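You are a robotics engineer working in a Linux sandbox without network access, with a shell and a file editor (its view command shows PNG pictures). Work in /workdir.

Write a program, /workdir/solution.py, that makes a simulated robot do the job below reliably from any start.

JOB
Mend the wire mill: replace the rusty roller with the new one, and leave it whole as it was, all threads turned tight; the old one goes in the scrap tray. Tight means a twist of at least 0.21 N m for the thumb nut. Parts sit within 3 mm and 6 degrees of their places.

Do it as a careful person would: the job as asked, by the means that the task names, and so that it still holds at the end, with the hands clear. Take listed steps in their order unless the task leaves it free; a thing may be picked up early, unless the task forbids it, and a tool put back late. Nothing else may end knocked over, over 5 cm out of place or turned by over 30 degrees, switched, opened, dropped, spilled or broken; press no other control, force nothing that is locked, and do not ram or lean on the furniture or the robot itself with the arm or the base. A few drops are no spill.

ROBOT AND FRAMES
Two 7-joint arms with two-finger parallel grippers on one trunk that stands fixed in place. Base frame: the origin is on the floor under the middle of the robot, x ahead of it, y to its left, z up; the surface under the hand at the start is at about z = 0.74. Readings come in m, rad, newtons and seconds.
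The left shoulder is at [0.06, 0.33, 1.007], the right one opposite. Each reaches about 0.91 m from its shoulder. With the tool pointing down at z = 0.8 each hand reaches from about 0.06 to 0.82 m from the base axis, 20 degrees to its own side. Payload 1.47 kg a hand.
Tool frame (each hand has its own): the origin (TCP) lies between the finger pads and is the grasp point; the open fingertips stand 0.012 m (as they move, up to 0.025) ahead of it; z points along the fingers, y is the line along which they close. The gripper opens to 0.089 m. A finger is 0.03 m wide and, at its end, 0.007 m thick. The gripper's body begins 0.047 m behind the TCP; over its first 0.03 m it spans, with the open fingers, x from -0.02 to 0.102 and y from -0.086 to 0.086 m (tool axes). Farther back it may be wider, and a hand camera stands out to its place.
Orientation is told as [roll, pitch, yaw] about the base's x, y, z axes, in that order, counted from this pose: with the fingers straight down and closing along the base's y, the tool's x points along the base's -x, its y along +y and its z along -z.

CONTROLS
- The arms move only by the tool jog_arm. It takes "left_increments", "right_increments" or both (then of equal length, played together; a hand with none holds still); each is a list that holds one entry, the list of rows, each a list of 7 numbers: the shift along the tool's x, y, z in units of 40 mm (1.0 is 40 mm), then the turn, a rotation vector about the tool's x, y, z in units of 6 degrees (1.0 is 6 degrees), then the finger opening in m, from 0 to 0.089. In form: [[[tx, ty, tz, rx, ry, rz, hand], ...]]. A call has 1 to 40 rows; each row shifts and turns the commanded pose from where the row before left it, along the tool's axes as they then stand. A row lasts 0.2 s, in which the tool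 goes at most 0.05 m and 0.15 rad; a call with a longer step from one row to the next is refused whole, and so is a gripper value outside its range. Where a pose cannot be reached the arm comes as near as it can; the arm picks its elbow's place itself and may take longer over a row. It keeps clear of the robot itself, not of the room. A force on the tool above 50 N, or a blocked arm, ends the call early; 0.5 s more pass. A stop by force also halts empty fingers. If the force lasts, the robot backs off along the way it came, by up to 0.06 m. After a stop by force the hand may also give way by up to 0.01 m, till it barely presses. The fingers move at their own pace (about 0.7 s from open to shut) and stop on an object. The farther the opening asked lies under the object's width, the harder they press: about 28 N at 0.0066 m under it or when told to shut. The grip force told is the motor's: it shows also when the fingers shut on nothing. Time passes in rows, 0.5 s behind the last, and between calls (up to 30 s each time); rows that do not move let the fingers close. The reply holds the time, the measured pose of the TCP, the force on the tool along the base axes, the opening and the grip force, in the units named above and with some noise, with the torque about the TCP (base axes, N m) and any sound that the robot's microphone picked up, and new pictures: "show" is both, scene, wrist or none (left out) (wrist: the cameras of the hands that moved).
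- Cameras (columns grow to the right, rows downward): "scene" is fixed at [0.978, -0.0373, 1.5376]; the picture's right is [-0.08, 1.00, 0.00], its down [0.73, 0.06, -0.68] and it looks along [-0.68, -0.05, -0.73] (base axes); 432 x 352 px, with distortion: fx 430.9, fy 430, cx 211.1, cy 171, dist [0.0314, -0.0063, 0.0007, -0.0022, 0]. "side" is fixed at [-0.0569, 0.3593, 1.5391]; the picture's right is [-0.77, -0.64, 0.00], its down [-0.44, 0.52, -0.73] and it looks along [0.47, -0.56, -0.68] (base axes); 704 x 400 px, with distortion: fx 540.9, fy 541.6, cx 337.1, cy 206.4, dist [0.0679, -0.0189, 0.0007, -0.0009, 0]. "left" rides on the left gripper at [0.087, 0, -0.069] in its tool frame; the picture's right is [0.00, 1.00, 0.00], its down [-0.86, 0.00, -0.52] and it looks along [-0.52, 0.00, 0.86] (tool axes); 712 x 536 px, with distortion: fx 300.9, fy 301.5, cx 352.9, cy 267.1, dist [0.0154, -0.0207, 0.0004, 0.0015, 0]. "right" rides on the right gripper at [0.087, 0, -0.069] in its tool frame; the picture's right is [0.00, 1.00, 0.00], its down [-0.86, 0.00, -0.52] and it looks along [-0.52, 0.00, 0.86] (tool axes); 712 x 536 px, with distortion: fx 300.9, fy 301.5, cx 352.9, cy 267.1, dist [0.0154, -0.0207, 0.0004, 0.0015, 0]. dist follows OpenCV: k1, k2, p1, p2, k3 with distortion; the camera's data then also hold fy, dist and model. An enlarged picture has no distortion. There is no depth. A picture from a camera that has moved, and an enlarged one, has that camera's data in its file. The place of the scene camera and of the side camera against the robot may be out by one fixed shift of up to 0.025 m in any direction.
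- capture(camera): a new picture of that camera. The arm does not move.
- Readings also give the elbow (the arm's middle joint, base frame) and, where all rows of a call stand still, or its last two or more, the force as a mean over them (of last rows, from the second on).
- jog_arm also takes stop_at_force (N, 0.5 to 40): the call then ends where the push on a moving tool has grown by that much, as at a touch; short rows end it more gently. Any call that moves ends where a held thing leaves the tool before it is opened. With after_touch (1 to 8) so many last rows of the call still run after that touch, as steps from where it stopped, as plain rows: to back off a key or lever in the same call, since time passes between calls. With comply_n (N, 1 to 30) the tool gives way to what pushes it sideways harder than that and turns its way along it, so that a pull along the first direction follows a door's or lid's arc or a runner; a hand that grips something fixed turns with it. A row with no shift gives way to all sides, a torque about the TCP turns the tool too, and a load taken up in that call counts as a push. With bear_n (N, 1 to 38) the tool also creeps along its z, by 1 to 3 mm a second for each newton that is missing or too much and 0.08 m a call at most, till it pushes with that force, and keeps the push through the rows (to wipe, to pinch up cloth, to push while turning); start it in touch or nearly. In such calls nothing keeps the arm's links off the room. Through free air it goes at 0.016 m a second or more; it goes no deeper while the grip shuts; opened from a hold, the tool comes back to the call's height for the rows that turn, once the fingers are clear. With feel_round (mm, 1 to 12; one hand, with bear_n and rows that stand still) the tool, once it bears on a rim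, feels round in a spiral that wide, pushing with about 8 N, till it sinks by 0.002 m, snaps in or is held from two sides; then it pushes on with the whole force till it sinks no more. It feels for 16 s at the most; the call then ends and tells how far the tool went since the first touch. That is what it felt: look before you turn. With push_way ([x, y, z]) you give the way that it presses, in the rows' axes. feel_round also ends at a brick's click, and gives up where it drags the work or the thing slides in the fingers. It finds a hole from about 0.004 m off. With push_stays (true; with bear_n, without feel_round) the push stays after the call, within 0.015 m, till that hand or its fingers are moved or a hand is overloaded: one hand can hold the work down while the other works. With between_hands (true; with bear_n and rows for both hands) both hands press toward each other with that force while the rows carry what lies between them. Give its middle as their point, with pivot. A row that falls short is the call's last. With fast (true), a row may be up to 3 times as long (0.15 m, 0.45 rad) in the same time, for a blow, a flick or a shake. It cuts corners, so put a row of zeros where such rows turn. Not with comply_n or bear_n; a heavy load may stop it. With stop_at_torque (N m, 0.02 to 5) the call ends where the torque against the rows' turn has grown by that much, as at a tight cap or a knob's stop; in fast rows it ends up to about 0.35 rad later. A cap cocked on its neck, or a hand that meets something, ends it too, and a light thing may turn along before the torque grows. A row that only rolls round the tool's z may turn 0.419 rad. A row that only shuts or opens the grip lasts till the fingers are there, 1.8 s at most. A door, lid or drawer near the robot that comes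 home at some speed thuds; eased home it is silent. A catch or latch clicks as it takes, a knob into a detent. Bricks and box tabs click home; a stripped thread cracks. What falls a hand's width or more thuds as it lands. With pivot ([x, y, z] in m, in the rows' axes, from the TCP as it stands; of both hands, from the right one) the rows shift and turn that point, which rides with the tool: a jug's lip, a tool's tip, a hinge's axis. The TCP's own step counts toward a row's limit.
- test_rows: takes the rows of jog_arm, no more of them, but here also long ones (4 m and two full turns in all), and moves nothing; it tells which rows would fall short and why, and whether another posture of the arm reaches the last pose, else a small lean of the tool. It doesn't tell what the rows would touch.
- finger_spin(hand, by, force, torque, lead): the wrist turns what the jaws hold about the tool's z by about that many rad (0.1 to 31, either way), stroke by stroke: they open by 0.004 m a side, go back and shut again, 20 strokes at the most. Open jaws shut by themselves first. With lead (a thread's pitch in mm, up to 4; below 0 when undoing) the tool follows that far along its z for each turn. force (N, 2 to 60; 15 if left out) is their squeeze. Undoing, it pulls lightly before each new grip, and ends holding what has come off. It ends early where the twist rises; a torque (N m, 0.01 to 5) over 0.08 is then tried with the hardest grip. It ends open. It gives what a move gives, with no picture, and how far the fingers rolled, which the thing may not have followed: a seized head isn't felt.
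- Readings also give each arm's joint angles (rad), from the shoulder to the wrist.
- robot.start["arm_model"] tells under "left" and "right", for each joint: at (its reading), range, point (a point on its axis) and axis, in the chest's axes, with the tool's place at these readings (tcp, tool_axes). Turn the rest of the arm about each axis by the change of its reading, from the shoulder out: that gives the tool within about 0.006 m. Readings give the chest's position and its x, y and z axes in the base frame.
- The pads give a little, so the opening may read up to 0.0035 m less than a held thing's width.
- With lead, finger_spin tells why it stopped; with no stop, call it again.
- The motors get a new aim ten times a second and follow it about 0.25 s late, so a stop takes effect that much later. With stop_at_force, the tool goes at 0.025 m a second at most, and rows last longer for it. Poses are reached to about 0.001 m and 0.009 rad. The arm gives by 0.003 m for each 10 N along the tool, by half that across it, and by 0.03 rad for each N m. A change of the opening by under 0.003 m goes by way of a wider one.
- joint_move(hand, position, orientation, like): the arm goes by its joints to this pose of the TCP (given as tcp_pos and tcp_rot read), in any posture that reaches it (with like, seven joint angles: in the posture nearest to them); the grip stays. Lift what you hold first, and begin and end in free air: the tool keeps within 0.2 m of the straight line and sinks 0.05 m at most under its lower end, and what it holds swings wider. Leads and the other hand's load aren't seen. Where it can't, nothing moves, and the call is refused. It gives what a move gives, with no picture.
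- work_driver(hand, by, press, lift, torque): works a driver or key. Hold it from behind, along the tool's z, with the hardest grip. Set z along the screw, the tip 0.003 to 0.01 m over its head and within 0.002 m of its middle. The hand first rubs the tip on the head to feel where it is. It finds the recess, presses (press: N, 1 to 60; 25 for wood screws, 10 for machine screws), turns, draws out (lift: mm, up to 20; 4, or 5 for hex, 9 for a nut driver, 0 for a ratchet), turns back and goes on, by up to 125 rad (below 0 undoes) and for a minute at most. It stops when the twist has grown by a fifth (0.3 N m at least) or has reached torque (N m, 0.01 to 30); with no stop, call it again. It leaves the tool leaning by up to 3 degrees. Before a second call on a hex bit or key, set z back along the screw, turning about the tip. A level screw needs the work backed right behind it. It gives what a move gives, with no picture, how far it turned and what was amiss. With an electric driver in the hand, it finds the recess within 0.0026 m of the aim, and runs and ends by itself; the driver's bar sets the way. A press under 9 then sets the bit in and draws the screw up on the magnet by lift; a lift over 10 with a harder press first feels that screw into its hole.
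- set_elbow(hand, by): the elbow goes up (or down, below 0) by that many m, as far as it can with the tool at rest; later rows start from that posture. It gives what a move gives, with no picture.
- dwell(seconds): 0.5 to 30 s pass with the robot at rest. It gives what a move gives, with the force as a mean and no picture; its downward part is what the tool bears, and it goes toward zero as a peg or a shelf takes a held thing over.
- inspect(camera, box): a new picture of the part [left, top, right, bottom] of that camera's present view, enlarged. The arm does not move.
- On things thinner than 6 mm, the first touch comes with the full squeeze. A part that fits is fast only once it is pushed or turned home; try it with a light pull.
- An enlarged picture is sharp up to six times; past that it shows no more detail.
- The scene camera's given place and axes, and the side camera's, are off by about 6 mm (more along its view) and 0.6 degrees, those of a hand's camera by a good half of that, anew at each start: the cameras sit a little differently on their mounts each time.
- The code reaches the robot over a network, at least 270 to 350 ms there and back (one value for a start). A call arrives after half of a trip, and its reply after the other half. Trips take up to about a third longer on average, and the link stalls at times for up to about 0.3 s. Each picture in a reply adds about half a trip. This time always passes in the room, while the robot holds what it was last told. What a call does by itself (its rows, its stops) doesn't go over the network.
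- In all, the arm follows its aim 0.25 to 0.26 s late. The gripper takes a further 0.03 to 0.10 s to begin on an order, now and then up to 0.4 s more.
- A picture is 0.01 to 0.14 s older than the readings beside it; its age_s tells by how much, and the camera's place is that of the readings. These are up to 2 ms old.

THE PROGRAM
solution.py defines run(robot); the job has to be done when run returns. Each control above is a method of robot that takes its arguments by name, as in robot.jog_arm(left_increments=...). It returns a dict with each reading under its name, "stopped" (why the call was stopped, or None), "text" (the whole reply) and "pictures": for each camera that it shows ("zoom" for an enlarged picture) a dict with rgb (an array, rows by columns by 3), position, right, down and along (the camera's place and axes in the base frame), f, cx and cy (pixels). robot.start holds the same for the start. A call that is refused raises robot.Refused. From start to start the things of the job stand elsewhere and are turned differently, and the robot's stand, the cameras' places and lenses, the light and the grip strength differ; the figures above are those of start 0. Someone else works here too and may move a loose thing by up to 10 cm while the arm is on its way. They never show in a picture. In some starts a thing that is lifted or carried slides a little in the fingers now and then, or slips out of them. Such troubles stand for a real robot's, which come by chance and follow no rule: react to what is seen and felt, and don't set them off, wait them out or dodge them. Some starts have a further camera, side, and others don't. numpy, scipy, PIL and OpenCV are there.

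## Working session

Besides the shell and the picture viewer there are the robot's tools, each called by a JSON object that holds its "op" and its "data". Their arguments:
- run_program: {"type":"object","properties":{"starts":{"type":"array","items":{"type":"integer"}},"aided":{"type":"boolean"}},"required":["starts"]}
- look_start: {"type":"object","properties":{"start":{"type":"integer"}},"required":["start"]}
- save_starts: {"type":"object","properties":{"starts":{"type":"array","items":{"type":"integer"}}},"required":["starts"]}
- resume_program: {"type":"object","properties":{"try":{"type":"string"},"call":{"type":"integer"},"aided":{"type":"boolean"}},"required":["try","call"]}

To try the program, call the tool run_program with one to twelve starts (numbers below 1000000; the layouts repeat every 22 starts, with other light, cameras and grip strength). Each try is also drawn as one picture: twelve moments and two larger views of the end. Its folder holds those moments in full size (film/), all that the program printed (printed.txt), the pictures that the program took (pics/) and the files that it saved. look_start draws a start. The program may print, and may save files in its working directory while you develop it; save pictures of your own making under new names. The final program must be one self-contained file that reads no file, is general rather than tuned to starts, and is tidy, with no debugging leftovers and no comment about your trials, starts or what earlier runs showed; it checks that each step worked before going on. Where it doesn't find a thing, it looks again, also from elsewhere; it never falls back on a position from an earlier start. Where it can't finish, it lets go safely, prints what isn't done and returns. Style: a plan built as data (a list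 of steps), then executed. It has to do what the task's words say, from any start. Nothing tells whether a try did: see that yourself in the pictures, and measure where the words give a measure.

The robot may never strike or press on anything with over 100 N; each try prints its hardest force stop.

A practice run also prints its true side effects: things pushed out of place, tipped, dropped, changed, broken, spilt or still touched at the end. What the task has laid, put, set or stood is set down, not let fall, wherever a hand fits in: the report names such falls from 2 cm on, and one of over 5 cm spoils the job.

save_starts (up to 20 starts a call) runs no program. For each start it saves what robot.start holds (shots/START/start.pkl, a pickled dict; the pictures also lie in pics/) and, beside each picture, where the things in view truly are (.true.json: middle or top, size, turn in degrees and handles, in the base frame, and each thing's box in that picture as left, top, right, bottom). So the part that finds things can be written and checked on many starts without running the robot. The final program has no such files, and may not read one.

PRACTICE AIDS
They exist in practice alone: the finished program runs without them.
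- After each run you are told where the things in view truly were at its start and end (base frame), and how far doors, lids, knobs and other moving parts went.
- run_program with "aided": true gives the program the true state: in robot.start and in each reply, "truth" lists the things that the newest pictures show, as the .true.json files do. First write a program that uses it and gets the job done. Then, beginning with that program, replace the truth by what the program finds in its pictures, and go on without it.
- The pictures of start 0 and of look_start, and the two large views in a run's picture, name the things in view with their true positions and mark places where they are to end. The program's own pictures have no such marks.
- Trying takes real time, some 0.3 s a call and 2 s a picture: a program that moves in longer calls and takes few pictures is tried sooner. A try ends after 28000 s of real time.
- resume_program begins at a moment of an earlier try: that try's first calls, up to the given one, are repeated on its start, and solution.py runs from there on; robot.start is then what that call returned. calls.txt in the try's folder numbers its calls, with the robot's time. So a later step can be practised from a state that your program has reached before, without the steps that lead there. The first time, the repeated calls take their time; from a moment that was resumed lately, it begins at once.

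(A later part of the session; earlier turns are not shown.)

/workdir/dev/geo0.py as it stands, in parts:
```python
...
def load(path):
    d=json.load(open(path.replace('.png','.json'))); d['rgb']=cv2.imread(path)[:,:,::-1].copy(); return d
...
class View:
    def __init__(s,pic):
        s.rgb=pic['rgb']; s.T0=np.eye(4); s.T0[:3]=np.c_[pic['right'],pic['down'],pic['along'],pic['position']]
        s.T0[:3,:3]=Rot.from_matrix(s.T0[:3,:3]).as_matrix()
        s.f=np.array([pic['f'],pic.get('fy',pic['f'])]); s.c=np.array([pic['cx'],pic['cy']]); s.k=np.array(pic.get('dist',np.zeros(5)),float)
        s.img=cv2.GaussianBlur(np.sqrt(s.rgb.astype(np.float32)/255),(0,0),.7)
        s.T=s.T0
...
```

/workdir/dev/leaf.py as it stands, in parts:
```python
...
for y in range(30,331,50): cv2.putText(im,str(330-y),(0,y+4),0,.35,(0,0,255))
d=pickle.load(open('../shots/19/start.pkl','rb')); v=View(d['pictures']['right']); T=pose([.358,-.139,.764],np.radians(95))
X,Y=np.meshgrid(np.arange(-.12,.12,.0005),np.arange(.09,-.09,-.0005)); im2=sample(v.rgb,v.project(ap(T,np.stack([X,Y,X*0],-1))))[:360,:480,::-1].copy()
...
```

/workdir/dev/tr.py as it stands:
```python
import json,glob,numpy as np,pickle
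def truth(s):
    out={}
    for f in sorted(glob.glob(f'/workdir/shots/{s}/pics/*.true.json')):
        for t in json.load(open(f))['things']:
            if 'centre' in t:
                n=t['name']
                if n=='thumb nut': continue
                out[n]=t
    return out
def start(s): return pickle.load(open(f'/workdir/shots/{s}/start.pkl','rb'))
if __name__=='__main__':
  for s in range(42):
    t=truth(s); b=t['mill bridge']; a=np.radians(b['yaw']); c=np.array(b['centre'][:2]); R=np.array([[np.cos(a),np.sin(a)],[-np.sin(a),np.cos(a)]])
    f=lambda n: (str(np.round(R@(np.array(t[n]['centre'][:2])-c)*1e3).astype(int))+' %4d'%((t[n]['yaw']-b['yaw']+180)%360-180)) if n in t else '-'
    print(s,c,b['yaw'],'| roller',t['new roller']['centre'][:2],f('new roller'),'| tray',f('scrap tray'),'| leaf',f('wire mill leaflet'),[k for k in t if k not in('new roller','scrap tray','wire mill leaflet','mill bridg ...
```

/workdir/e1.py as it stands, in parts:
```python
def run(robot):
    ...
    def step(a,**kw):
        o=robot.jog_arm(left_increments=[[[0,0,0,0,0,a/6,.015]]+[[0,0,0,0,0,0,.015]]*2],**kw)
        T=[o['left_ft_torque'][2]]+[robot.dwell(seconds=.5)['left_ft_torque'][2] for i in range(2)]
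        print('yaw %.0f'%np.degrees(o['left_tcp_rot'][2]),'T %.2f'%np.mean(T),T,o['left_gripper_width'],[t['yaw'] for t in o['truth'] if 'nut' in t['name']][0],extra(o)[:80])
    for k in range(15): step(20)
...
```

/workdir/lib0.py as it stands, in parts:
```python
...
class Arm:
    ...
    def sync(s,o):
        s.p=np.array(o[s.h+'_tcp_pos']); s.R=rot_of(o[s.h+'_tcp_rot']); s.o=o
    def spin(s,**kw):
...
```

View /workdir/v/m.png

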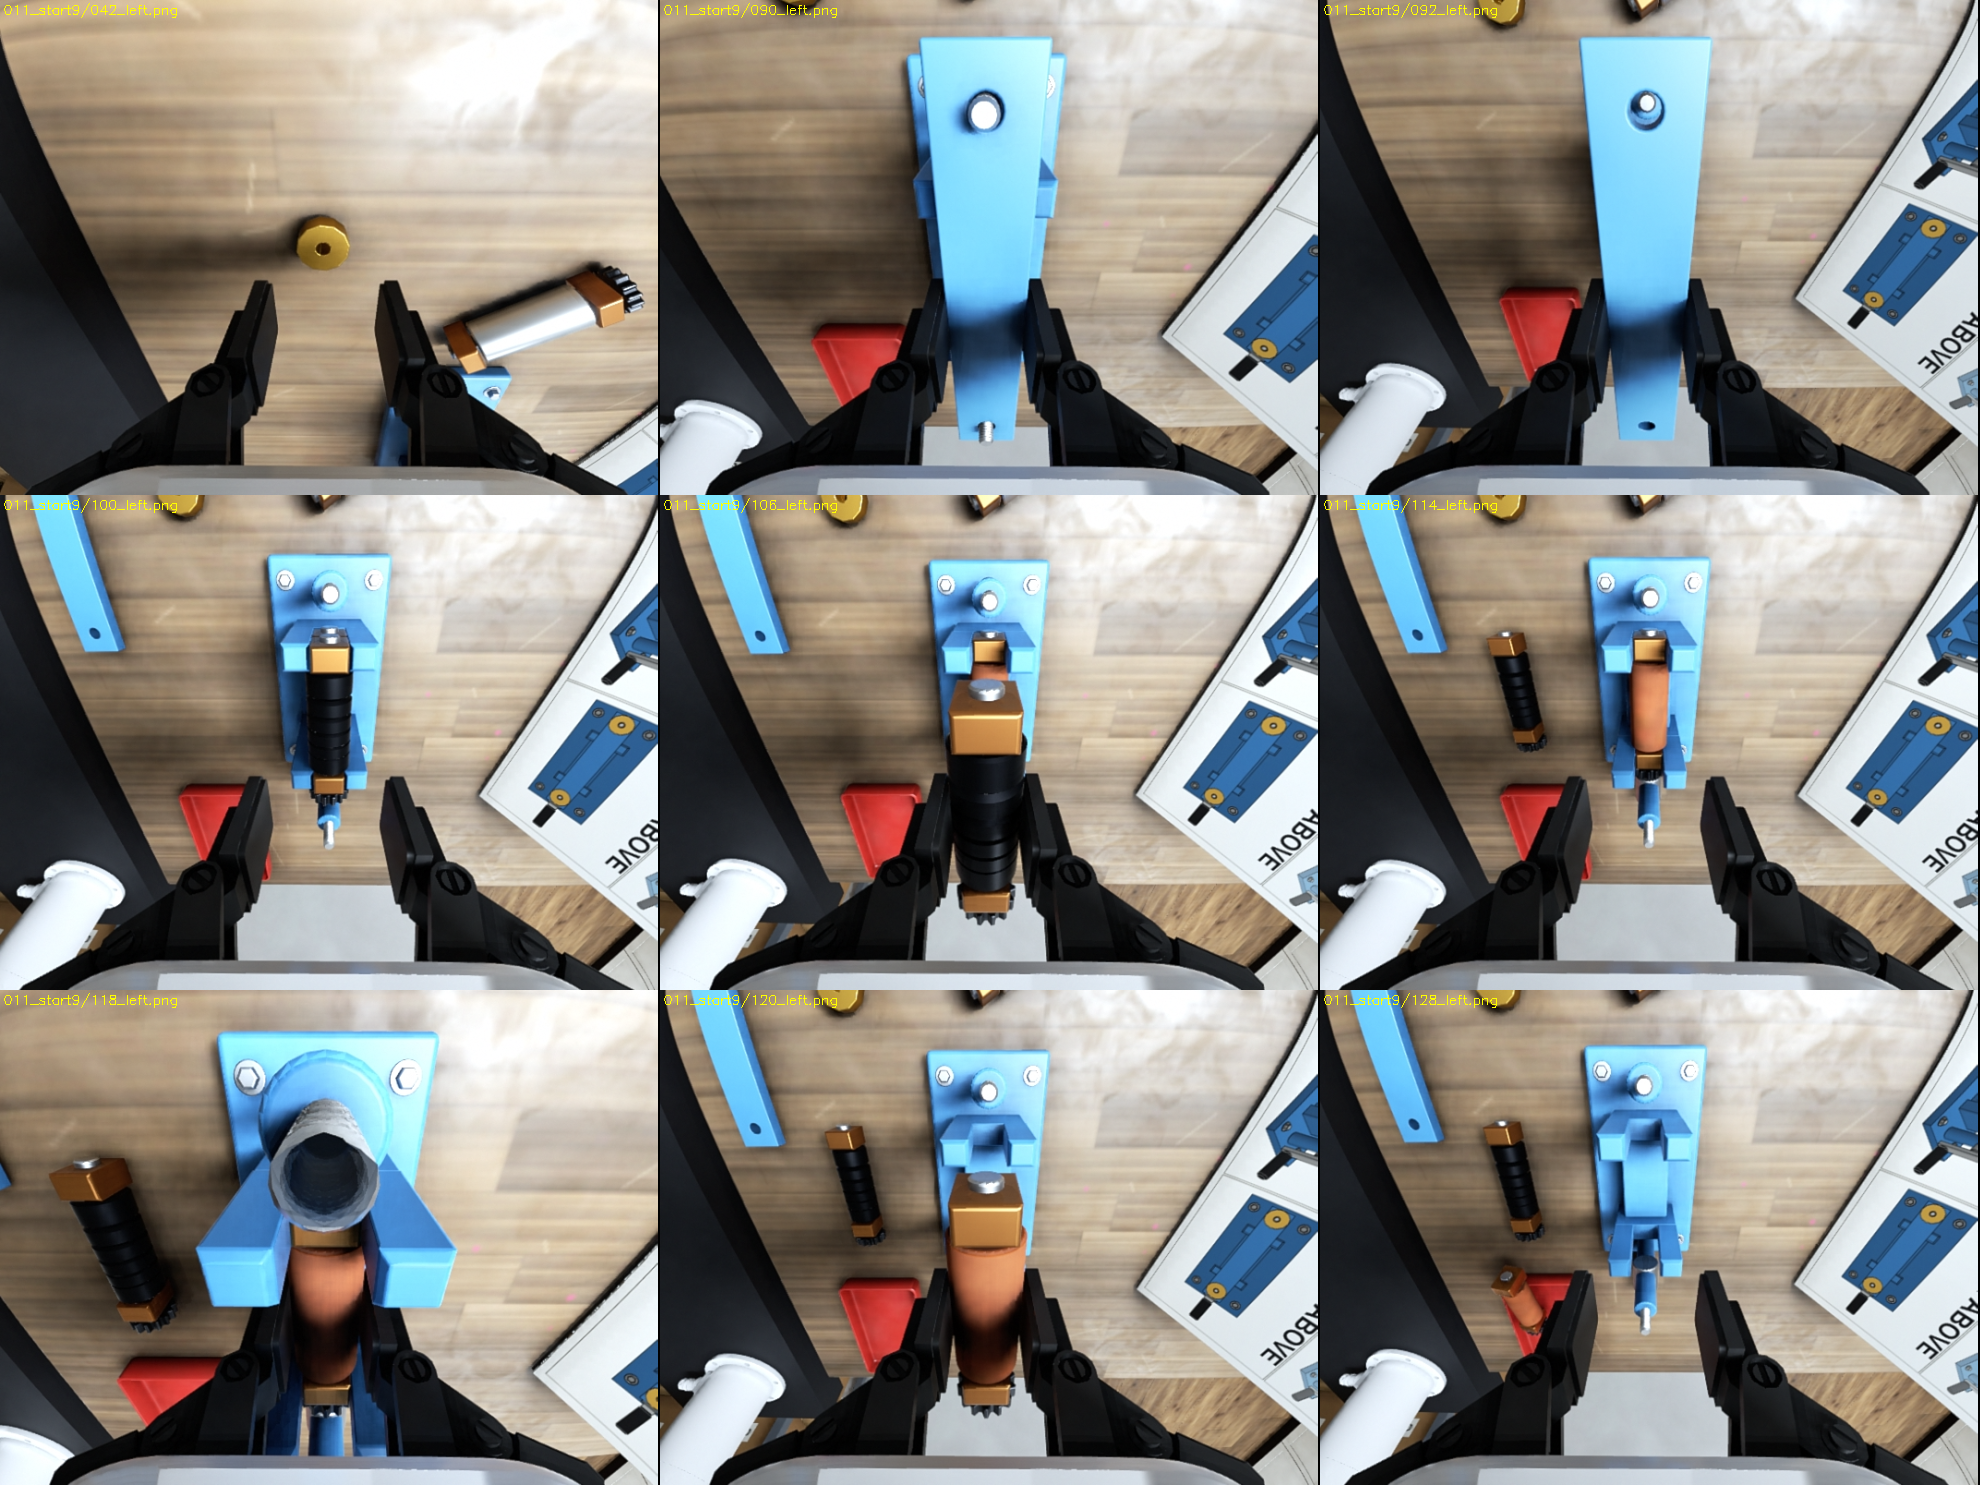

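```bash
mkdir -p /workdir/src; cd /workdir/src; df -h /workdir | tail -1
cat > a_shapes.py <<'E'
"""Mend the wire mill: swap the rusty roller for the new one and screw the mill together again.

The hand cameras find the things by fitting their known shapes to the pictures. PLAN, at the
end of the file, lists the steps of the job; each is checked, and tried again if it failed.
"""
from collections import namedtuple
from functools import cached_property, lru_cache
from itertools import product

import cv2
import numpy as np
from numpy.linalg import inv, norm
from scipy.spatial.transform import Rotation

MM = 0.001
DEG = np.pi / 180
TURN = 2 * np.pi
TABLE_HEIGHT = 0.74


class Trouble(Exception):
    """A step did not work out."""


# ------------------------------------------------------------------ poses (4 x 4 matrices)

def pose(place=(0, 0, 0), yaw=0.0):
    return twist([*place, 0, 0, yaw])


def twist(step):
    """The pose with this shift and this rotation vector."""
    result = np.eye(4)
    result[:3, :3] = Rotation.from_rotvec(step[3:]).as_matrix()
    result[:3, 3] = step[:3]
    return result


def untwist(frame):
    return np.r_[frame[:3, 3], Rotation.from_matrix(frame[:3, :3]).as_rotvec()]


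def apply(frame, points):
    return np.asarray(points) @ frame[:3, :3].T + frame[:3, 3]


def raised(frame, height):
    return pose((0, 0, height)) @ frame


def heading(frame):
    return np.arctan2(frame[1, 0], frame[0, 0])


def lean(frame):
    """The angle between the frame's z and the vertical."""
    return np.arccos(np.clip(frame[2, 2], -1, 1))


def apart(a, b):
    """The level distance between two poses."""
    return norm(a[:2, 3] - b[:2, 3])


def wrap(angle):
    return (angle + np.pi) % TURN - np.pi


def grid(*axes):
    return np.array(list(product(*[np.atleast_1d(axis) for axis in axes])), float)


def ring(radius, z, count=12):
    angle = np.arange(count) * TURN / count
    return np.c_[radius * np.cos(angle), radius * np.sin(angle), np.full(count, z)]


# ------------------------------------------------------------------ shapes (sizes in mm)

class Solid:
    """A box, or a cylinder along one of the axes. A hollow one only shows its rims."""

    def __init__(self, x, y, z, axis=None, bevel=1.0, hollow=False):
        low, high = np.sort([x, y, z], axis=1).T * MM
        self.centre, self.half = (low + high) / 2, (high - low) / 2
        self.axis, self.bevel, self.hollow = axis, bevel * MM, hollow

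    def shifted(self, offset):
        spans = (self.centre + offset + np.outer([-1, 1], self.half)).T / MM
        return Solid(*spans, self.axis, self.bevel / MM, self.hollow)

    def distance(self, points):
        """From each point to the enclosing box; below zero inside it."""
        over = np.abs(points - self.centre) - self.half
        return norm(np.maximum(over, 0), axis=-1) + np.minimum(over.max(axis=-1), 0)

    @cached_property
    def skin(self):
        """Points all over the surface."""
        spacing = max(8 * MM, self.half.max() / 12)
        unit = grid(*[np.linspace(-1, 1, int(2 * h / spacing) + 2) for h in self.half])
        unit = unit[np.abs(unit).max(axis=1) == 1]
        if self.axis is not None:
            across = np.arange(3) != self.axis
            unit[:, across] /= np.maximum(norm(unit[:, across], axis=1), 1)[:, None]
        return self.centre + unit * self.half

    def hides(self, points, eye):
        """Whether the line of sight from each point to the eye passes through the solid."""
        half = self.half - (0.6 if self.axis is None else 0.3) * MM
        start, way = points - self.centre, eye - points + 1e-9
        a, b = (-half - start) / way, (half - start) / way
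        enter, leave = np.minimum(a, b).max(axis=1), np.maximum(a, b).min(axis=1)
        if self.axis is not None:
            across = np.arange(3) != self.axis
            start, way = start[:, across], way[:, across]
            square, mixed = (way * way).sum(axis=1), (start * way).sum(axis=1)
            root = mixed ** 2 - square * ((start * start).sum(axis=1) - half[across][0] ** 2)
            root = np.sqrt(np.maximum(root, 0))
            enter = np.maximum(enter, (-mixed - root) / square)
            leave = np.minimum(leave, (-mixed + root) / square)
        return (leave > np.maximum(enter, 0)) & (enter < 1)

    def edges(self, eye):
        """Yields points on the edges that face the eye, with their directions."""
        unit, sight = np.eye(3), eye - self.centre
        for a in range(3) if self.axis is None else [self.axis]:
            b, c = (a + 1) % 3, (a + 2) % 3
            steps = np.linspace(-0.85, 0.85, min(int(self.half[a] / (2 * MM)) + 2, 24))
            line = self.centre + np.outer(steps, unit[a] * self.half[a])
            along = np.tile(unit[a], (len(line), 1))
            if self.axis is None:
                for sb, sc in product((-1, 1), repeat=2):
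                    core = (sb * (self.half[b] - self.bevel) * unit[b]
                            + sc * (self.half[c] - self.bevel) * unit[c])
                    view = sight - core
                    faces = int(sb * view[b] > 0) + int(sc * view[c] > 0)
                    out = sb * unit[b] + sc * unit[c]
                    if faces == 1:
                        grazing = np.cross(unit[a], view)
                        out = grazing * (grazing @ out)
                    if faces:
                        yield line + core + self.bevel * out / norm(out), along
                continue
            radius, off_axis = self.half[b], np.hypot(sight[b], sight[c])
            angle = np.linspace(0, TURN, int(radius / MM) + 14, endpoint=False)[:, None]
            out = np.cos(angle) * unit[b] + np.sin(angle) * unit[c]
            for sign in (-1, 1):
                rim = self.centre + sign * self.half[a] * unit[a] + radius * out
                shown = (sign * sight[a] > self.half[a]) | (out @ sight > radius)
                yield rim[shown], np.cross(unit[a], out[shown])
                if off_axis > radius and not self.hollow:
                    side = np.arctan2(sight[c], sight[b]) + sign * np.arccos(radius / off_axis)
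                    yield line + radius * (np.cos(side) * unit[b] + np.sin(side) * unit[c]), along


def box(half_x, half_y, z, bevel=1.0):
    return Solid((-half_x, half_x), (-half_y, half_y), z, bevel=bevel)


def post(x, y, z, radius, hollow=False):
    return Solid((x - radius, x + radius), (y - radius, y + radius), z, axis=2, hollow=hollow)


def shaft(x, z, radius):
    return Solid(x, (-radius, radius), (z - radius, z + radius), axis=0)


def mirrored(make):
    return [solid for side in (-1, 1) for solid in make(side)]


# A shape has its solids, patches that tell it by colour (colour, weight, points; a weight
# below zero asks for any other colour), and the height of its origin when it lies on the table.
Shape = namedtuple("Shape", "solids patches rest")

STUD_X, STUD_TOP, THREAD_PITCH = 79, 146, 1.25 * MM

# The mill's origin is on the table between its studs, and its x points to the crank.
MILL = Shape(
    [box(99.3, 50, (0, 14), 2), box(37, 20.5, (0, 46), 2), shaft((104, 151), 28, 8.6)]
    + mirrored(lambda s: [
        Solid((s * 36.7, s * 53), (-28, 28), (0, 60)),
        Solid((s * 36.7, s * 53), (-28, -12.2), (0, 114), bevel=1.5),
        Solid((s * 36.7, s * 53), (12.2, 28), (0, 114), bevel=1.5),
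        post(s * STUD_X, 0, (0, 124), 8.9), post(s * STUD_X, 0, (124, STUD_TOP - 0.5), 3.4),
        post(s * 82, -36, (0, 15), 7), post(s * 82, 36, (0, 15), 7)]),
    [("blue", 1, grid((-93, -65, -30, 0, 30, 65, 93), (-43, 43), 14)),
     ("blue", 1, grid((-54, -36, -18, 0, 18, 36, 54), (-10, 10), 136)),
     ("blue", -1, np.r_[grid((-90, -45, 0, 45, 90), (-64, 64), 0),
                        grid((-113, 113), (-40, 40), 0)]),
     ("blue", -1, grid((-87, -71, 71, 87), (-7, 7), 153)),
     ("dark", 0.6, grid((118, 130, 142), (-3, 3), 34)),
     ("dark", -0.6, grid((-118, -130, -142), (-3, 3), 34))],
    0)

TRAY = Shape(
    [box(84, 46, (0, 4))] + mirrored(lambda s: [
        Solid((-80, 80), (s * 44.5, s * 47.5), (0, 24), bevel=0.5),
        Solid((s * 82, s * 85), (-42, 42), (0, 24), bevel=0.5)]),
    [("red", 1, grid(np.linspace(-75, 75, 6), (-38, 0, 38), 20)),
     ("red", -1, np.r_[grid((-60, 0, 60), (-60, 60), 20), grid((-97, 97), (-25, 25), 20)])],
    0)

# The leaflet's face leans back; as an obstacle it counts as a flight of steps.
LEAFLET_LEAN = 27 * DEG


def on_leaflet(across, up):
    x, slant = grid(across, up).T
    return np.c_[x, slant * np.sin(LEAFLET_LEAN) - 94.5, slant * np.cos(LEAFLET_LEAN)]


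LEAFLET = Shape(
    [Solid((-212, 212), (z * np.tan(LEAFLET_LEAN) - 95, 96), (z, z + 22.5))
     for z in np.arange(12) * 22.5],
    [("blue", 1, np.r_[on_leaflet((-172, -150), (180, 195)), on_leaflet((-55, -25), (45, 80)),
                       on_leaflet((68, 110, 155), (48, 87))]),
     ("grey", 1, np.r_[on_leaflet(np.linspace(-198, 198, 7), (12, 135, 288)),
                       on_leaflet((-200, 45, 200), (40, 70, 100))]),
     ("blue", -1, np.r_[on_leaflet((-200, -108, 45, 185), (50, 90)),
                        on_leaflet((-160, -30, 110), (15, 135))]),
     ("grey", -0.5, grid(np.linspace(-190, 190, 7), -108, 0))],
    0)

BRIDGE = Shape(
    [box(94.7, 16, (-6, 6), 0.5)] + mirrored(lambda s: [
        Solid((s * 38, s * 52), (-9, 9), (-10, -6)), post(s * STUD_X, 0, (5, 6), 5, hollow=True)]),
    [("blue", 1, grid((-89, -60, -30, 0, 30, 60, 89), (-10, 10), 6)),
     ("blue", -1, np.r_[grid((-80, -40, 0, 40, 80), (-28, 28), 0), grid((-106, 106), (-8, 8), 0)])],
    10 * MM)

# The nut's origin is the middle of its head.
NUT = Shape(
    [post(0, 0, (-5.8, 5.8), 15.5), post(0, 0, (-11, -5.8), 8.9),
     post(0, 0, (5, 5.8), 4.3, hollow=True)],
    [("brass", 1, ring(10.5, 5.8)), ("brass", -1, ring(26, 0))],
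    11 * MM)


def roller(barrel):
    """A roller has its origin in the middle of its barrel, and its x points to its gear."""
    return Shape(
        [shaft((-35.4, 35.4), 0, 14.9), shaft((-55.4, -53), 0, 5.9), shaft((55.7, 64), 0, 15)]
        + mirrored(lambda s: [Solid((s * 36.8, s * 53), (-11, 11), (-15.3, 15.3), bevel=1.5)]),
        [("bronze", 1, grid((-48, -42, 42, 48), (-6, 0, 6), 15)),
         ("bronze", -1, np.r_[grid((-45, 45), (-30, 30), 8), grid((-72, 74), (-6, 6), 8)]),
         (barrel, 0.7, grid((-26, -13, 0, 13, 26), (-4, 4), 14.4)),
         ("dark", 0.5, grid((59, 62), (-8, 0, 8), 12)),
         ("dark", -0.5, grid((-59, -62), (-8, 0, 8), 12))],
        15.2 * MM)


@lru_cache(maxsize=None)
def gripper(opening):
    """The hand's solids in its tool frame, with the fingers this many mm apart."""
    gap = opening / 2
    tip = 55 * np.sqrt(1 - ((opening - 18) / 110) ** 2) - 30
    return mirrored(lambda s: [
        Solid((-16, 16), (s * gap, s * (gap + 8)), (tip - 15, tip)),
        Solid((-16, 16), (s * gap, s * (gap + 14)), (tip - 35, tip - 15)),
        Solid((-16, 16), (s * gap, s * (gap + 28)), (tip - 50, tip - 35)),
        Solid((-16, 16), (s * gap, s * (gap + 42)), (-100, tip - 50))]) + [
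        box(38, 50, (-230, -47)), Solid((-65, 0), (-35, 35), (-150, -90))]


CAMERA_BODY = Solid((20, 115), (-18, 18), (-130, -58))


class Thing:
    """Something on the table: its shape, where it is, and for a part its seat in the mill."""

    def __init__(self, name, shape, seat=None):
        self.name, self.shape = name, shape
        self.seat = None if seat is None else pose(np.array(seat) * MM)
        self.pose = None
        self.mounted = False
        self.skin = np.concatenate([solid.skin for solid in shape.solids])
E
cat > b_vision.py <<'E'


# ------------------------------------------------------------------ pictures

Sighting = namedtuple("Sighting", "score pose")
Outline = namedtuple("Outline", "pixels normals by_pose by_mount share")
UNSEEN = Sighting(0.0, None)


def ramp(values, low, high):
    return np.clip((values - low) / (high - low), 0, 1)


def sample(image, pixels):
    """Interpolates an image at a two-dimensional array of pixel positions."""
    return cv2.remap(image, pixels.astype(np.float32), None, cv2.INTER_LINEAR,
                     borderMode=cv2.BORDER_REPLICATE)


def colour_maps(rgb):
    """How well each pixel fits each named colour, judged against the wood around it."""
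    r, g, b = np.log(cv2.GaussianBlur(rgb.astype(np.float32), (0, 0), 0.8) + 8).transpose(2, 0, 1)
    warmth, redness, light = r - b, r - 2 * g + b, (r + g + b) / 3
    wood = (warmth > -0.05) & (warmth < 1) & (redness < 0.12) & (light > np.median(light) - 0.5)

    def around(values):
        usual = np.median(values[wood]) if wood.any() else np.median(values)
        coarse = np.where(wood, values - usual, 0)[::4, ::4]
        coarse = cv2.medianBlur(np.clip(128 + 100 * coarse, 0, 255).astype(np.uint8), 35)
        return usual + (cv2.resize(coarse, values.shape[::-1]).astype(np.float32) - 128) / 100

    warmer, lighter = warmth - around(warmth), light - around(light)
    redder = redness - around(redness)
    blue, red = ramp(-warmth, 0.15, 0.35), ramp(redder, 0.15, 0.35)
    dark = ramp(-lighter, 0.5, 1.1) * ramp(-warmer, -0.1, 0.1) * ramp(warmth, -0.7, -0.4)
    bronze = ramp(warmer, 0.12, 0.35) * ramp(-redder, -0.3, -0.1)
    gleam = ramp(g, np.log(235), np.log(255)) * ramp(lighter, 0.05, 0.2)
    return {"blue": blue, "red": red, "dark": dark, "bronze": bronze,
            "brass": np.maximum(bronze * ramp(-redder, 0.05, 0.2), gleam),
            "rust": ramp(warmer, 0.1, 0.3) * ramp(redder, 0.0, 0.12),
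            "grey": ramp(-warmer, 0.03, 0.15) * (1 - blue) * (1 - dark)}


class View:
    """A picture of a hand camera. Its mount corrects the camera pose that the robot reports."""

    def __init__(self, picture, mount, hand):
        self.rgb, self.mount, self.hand = picture["rgb"], mount, hand
        axes = np.c_[picture["right"], picture["down"], picture["along"]]
        self.reported = twist([*picture["position"], *Rotation.from_matrix(axes).as_rotvec()])
        self.focal = np.array([picture["f"], picture.get("fy", picture["f"])])
        self.middle = np.array([picture["cx"], picture["cy"]])
        self.distortion = picture.get("dist", np.zeros(5))

    @property
    def camera(self):
        return self.reported @ twist(self.mount)

    @cached_property
    def colours(self):
        return colour_maps(self.rgb)

    @cached_property
    def slopes(self):
        """The structure tensor (xx, xy, yy) of the picture's colours."""
        image = cv2.GaussianBlur(np.sqrt(self.rgb.astype(np.float32) / 255), (0, 0), 0.7)
        dy, dx = np.gradient(image, axis=(0, 1))
        return np.dstack([(dx * dx).sum(axis=2), (dx * dy).sum(axis=2), (dy * dy).sum(axis=2)])

    def pixels(self, local):
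        """Projects points given in the camera's frame."""
        x, y = local[:, :2].T / np.maximum(local[:, 2], 0.001)
        k1, k2, p1, p2, k3 = self.distortion
        r2 = np.minimum(x * x + y * y, 2.5)
        gain = 1 + r2 * (k1 + r2 * (k2 + r2 * k3))
        return self.middle + self.focal * np.c_[x * gain + 2 * p1 * x * y + p2 * (r2 + 2 * x * x),
                                                y * gain + 2 * p2 * x * y + p1 * (r2 + 2 * y * y)]

    def project(self, points, blockers):
        """The pixels of points in the base frame, and which of the points are in plain view.

        Blockers are (pose, solids) pairs that may stand in the way, as the own hand does.
        """
        camera = self.camera
        pixels = self.pixels(apply(inv(camera), points))
        size = np.array(self.rgb.shape[1::-1])
        shown = np.flatnonzero(((pixels > 3) & (pixels < size - 4)).all(axis=1))
        for frame, solids in [self.hand, *blockers]:
            local, eye = apply(inv(frame), points[shown]), apply(inv(frame), camera[:3, 3])
            hidden = np.zeros(len(shown), bool)
            for solid in solids:
                if not solid.hollow:
                    hidden |= solid.hides(local, eye)
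            shown = shown[~hidden]
        return pixels, np.isin(np.arange(len(points)), shown)

    def outline(self, solids, frame, blockers):
        """The visible edges, and how each moves across itself with the pose and the mount."""
        to_camera = inv(self.camera) @ frame
        eye = inv(to_camera)[:3, 3]
        points, ways = map(np.concatenate, zip(*[e for s in solids for e in s.edges(eye)]))
        clear = apply(frame, points)[:, 2] > TABLE_HEIGHT + 2.5 * MM
        clear &= ~np.any([s.hides(points, eye) for s in solids if not s.hollow], axis=0)
        points, ways = points[clear], ways[clear]
        pixels, shown = self.project(apply(frame, points), blockers)
        points, ways, pixels = points[shown], ways[shown], pixels[shown]
        local = apply(to_camera, points)
        rates = np.dstack([self.pixels(local + step) - pixels for step in np.eye(3) * 1e-6]) * 1e6
        tangents = np.einsum("nij,nj->ni", rates, ways @ to_camera[:3, :3].T)
        normals = tangents[:, ::-1] * [-1, 1] / (norm(tangents, axis=1)[:, None] + 1e-9)
        rate = np.einsum("ni,nij->nj", normals, rates)
        own_rate = rate @ to_camera[:3, :3]
        return Outline(pixels, normals, np.c_[own_rate, np.cross(points, own_rate)],
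                       -np.c_[rate, np.cross(local, rate)], shown.sum() / max(len(shown), 1))

    def contrast(self, outline, offsets):
        """The strength of edges that run along the outline, at these offsets across it."""
        pixels = outline.pixels[:, None] + offsets[:, None] * outline.normals[:, None]
        xx, xy, yy = sample(self.slopes, pixels).transpose(2, 0, 1)
        nx, ny = outline.normals.T[:, :, None]
        across = np.maximum(xx * nx * nx + 2 * xy * nx * ny + yy * ny * ny, 0)
        return np.maximum(np.sqrt(across) - np.sqrt(np.maximum(xx + yy - across, 0)), 0)

    def nearest_edges(self, outline, reach):
        """The offset of the clearest edge near each outline point, and the weight it deserves."""
        offsets = np.arange(-reach - 0.5, reach + 0.6, 0.5)
        strength = self.contrast(outline, offsets)
        left, middle, right = strength[:, :-2], strength[:, 1:-1], strength[:, 2:]
        peaks = middle * (middle >= np.maximum(left, right))
        best = (peaks * np.exp(-(offsets[1:-1] / reach) ** 2)).argmax(axis=1)
        at = np.arange(len(best)), best
        bend = np.minimum(left[at] - 2 * middle[at] + right[at], -1e-6)
        found = offsets[best + 1] + np.clip(0.25 * (left[at] - right[at]) / bend, -0.5, 0.5)
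        return found, ramp(peaks[at], 0.008, 0.03) / (1 + (2 * found / reach) ** 2)

    def vote(self, outline, spread):
        """Of many pose changes within the spread, the one that lays the outline on most edges."""
        trials = np.random.default_rng(0).uniform(-1, 1, (1500, 6)) * spread
        shifts = outline.by_pose[::len(outline.pixels) // 400 + 1] @ trials.T
        reach = int(min(np.abs(shifts).max(), 90)) + 1
        strength = self.contrast(outline, np.arange(-reach, reach + 1.0))
        strength = strength[::len(outline.pixels) // 400 + 1]
        strength = cv2.GaussianBlur(strength / (strength + 0.04), (0, 1), 0.5 + shifts.std() / 5,
                                    sigmaY=0.1)
        index = np.clip(np.rint(shifts).astype(int) + reach, 0, 2 * reach)
        return trials[np.take_along_axis(strength, index, axis=1).sum(axis=0).argmax()]

    def fit(self, solids, frame, spread, blockers):
        """Moves a pose, by about the spread in each of its own axes, onto the picture's edges."""
        moved = np.zeros(6)
        for scale, reach in ((1, 0), (0.45, 0), (0.2, 0), (0, 3), (0, 2), (0, 2)):
            outline = self.outline(solids, frame, blockers)
            if len(outline.pixels) < 15:
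                return UNSEEN
            if scale:
                step = self.vote(outline, spread * scale)
            else:
                found, weight = self.nearest_edges(outline, reach)
                step = solve(outline.by_pose, found, weight, moved, spread / 2)
            frame, moved = frame @ twist(step), moved + step
        return Sighting(weight.mean() * ramp(outline.share, 0.2, 0.6), frame)

    def likeness(self, shape, frame, blockers):
        """How well the colours at a pose agree with a shape's patches: 1 at best."""
        total = best = 0.0
        for colour, weight, points in shape.patches:
            pixels, shown = self.project(apply(frame, points * MM), blockers)
            values = sample(self.colours[colour], pixels[None])[0]
            total += weight * (values * shown).mean()
            best += max(weight, 0) * max(shown.mean(), 0.5)
        return total / best

    def sweep(self, shape, height, centre, radius, blockers, count):
        """The level poses near a place at which the colours fit a shape best."""
        size = max(np.abs(points[:, :2]).max() for _, _, points in shape.patches) * MM
        cell = max(3 * MM, size / 25)
        inner, pad = int(radius / cell), int(1.5 * size / cell)
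        ticks = np.arange(-inner - pad, inner + pad + 1) * cell
        plane = np.stack(np.meshgrid(ticks, ticks, indexing="ij"), -1).reshape(-1, 2) + centre

        @lru_cache(maxsize=None)
        def seen_at(level):
            return self.project(np.c_[plane, np.full(len(plane), height + level * MM)], blockers)

        @lru_cache(maxsize=None)
        def layer(colour, level):
            pixels, shown = seen_at(level)
            values = sample(self.colours[colour], pixels.reshape(len(ticks), -1, 2))
            return cv2.blur(values * shown.reshape(values.shape).astype(np.float32), (2, 2))

        width = 2 * inner + 1
        yaws = np.arange(0, TURN, 7.5 * DEG)
        scores = np.zeros((len(yaws), width, width), np.float32)
        for (score, yaw), (colour, weight, points) in product(zip(scores, yaws), shape.patches):
            cells = np.rint(apply(pose(yaw=yaw), points)[:, :2] * MM / cell).astype(int) + pad
            for (i, j), z in zip(cells, points[:, 2]):
                score += weight / len(points) * layer(colour, round(z))[i:i + width, j:j + width]
        poses = []
        for _ in range(count):
            k, i, j = np.unravel_index(scores.argmax(), scores.shape)
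            poses.append(pose((*(centre + ticks[[i + pad, j + pad]]), height), yaws[k]))
            alike = np.abs(wrap(yaws - yaws[k])) < (25 * DEG if size > 0.03 else TURN)
            scores[alike, max(i - 5, 0):i + 6, max(j - 5, 0):j + 6] = -1
        return poses


def solve(rates, found, weight, moved, leeway):
    """The least-squares step onto the found edges; leeway limits how far it strays in all."""
    stiffness = 2 / np.maximum(leeway, 1e-7)
    weight = np.sqrt(weight)
    return np.linalg.lstsq(np.r_[rates * weight[:, None], np.diag(stiffness)],
                           np.r_[found * weight, -moved * stiffness], rcond=None)[0]


def spread(x=0.0, y=0.0, z=0.0, roll=0.0, pitch=0.0, yaw=0.0):
    """How far a pose may be off along (mm) and about (degrees) its own axes."""
    return np.r_[np.array([x, y, z]) * MM, np.array([roll, pitch, yaw]) * DEG]
E
cat > ../dev/common.py <<'E'
import sys,json,glob,pickle,time,os
def source(names):
    return ''.join(open(f).read() for n in names for f in sorted(glob.glob(f'/workdir/src/{n}_*.py')))
exec(compile(source(os.environ.get('MODS','ab')),'src','exec'))
np.set_printoptions(suppress=True,linewidth=170,precision=3)
from tr import truth,start
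R0=np.diag([-1.,1.,-1.])
def tool(o,h):
    T=np.eye(4); T[:3,:3]=Rotation.from_euler('xyz',o[h+'_tcp_rot']).as_matrix()@R0; T[:3,3]=o[h+'_tcp_pos']; return T
def start_view(st,h): return View(st['pictures'][h],np.zeros(6),(tool(st,h),gripper(round(st[h+'_gripper_width']*1e3))))
def file_view(path,w,mount=np.zeros(6)):
    d=json.load(open(path.replace('.png','.json'))); d['rgb']=cv2.imread(path)[:,:,::-1].copy()
    v=View(d,mount,None); C=np.eye(4); a=np.arcsin(.518); C[:3]=np.c_[[0,1,0],[-np.cos(a),0,-np.sin(a)],[-np.sin(a),0,np.cos(a)],[.087,0,-.069]]
    v.hand=(v.reported@inv(C),gripper(w)); return v
def draw(v,items,scale=1):
    im=cv2.resize(np.ascontiguousarray(v.rgb[:,:,::-1]),None,fx=scale,fy=scale,interpolation=cv2.INTER_CUBIC)
    for solids,T,bl in items:
        for u in v.outline(solids,T,bl).pixels: cv2.circle(im,tuple(int(a) for a in ((u+.5)*scale-.5)*16),13,(0,255,0),-1,cv2.LINE_AA,4)
    return im
def tile(ims,cols,path):
    h=max(i.shape[0] for i in ims); w=max(i.shape[1] for i in ims)
    ims=[cv2.copyMakeBorder(i,0,h-i.shape[0],0,w-i.shape[1],cv2.BORDER_CONSTANT) for i in ims]
    while len(ims)%cols: ims.append(ims[0]*0)
    cv2.imwrite(path,np.vstack([np.hstack(ims[i:i+cols]) for i in range(0,len(ims),cols)]))
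SEATS=[(roller('rust'),(0,0,75.2)),(roller('dark'),(0,0,105.6)),(BRIDGE,(0,0,130.5)),(NUT,(79,0,147.5)),(NUT,(-79,0,147.5))]
def whole(n=5): return MILL.solids+[s.shifted(np.array(o)*MM) for sh,o in SEATS[:n] for s in sh.solids]
E
cd ../dev; cat > t1.py <<'E'
from common import *
R='/workdir/runs/011_start9/pics/'
vs=[start_view(start(0),'left'),start_view(start(13),'right'),file_view(R+'042_left.png',45),file_view(R+'120_left.png',30)]
ims=[]
for v in vs:
    u=grid(np.arange(0,536),np.arange(0,712))[:,::-1]; d=np.c_[(u-v.middle)/v.focal,np.ones(len(u))]*.5
    px,sh=v.project(apply(v.camera,d),[]); im=v.rgb[:,:,::-1].copy(); m=sh.reshape(536,712).astype(np.uint8)
    im[cv2.morphologyEx(m,cv2.MORPH_GRADIENT,np.ones((2,2)))>0]=(0,255,0); ims.append(im)
    c=v.colours; g=lambda a,b,d:(np.dstack([c[a],c[b],c[d]])*255).astype(np.uint8)
    ims+=[g('blue','bronze','red'),g('dark','grey','rust')]
tile(ims,3,'../v/a.png')
E
python3 t1.py
```

```text
/dev/vda        252G  1.8G   80G   3% /
```

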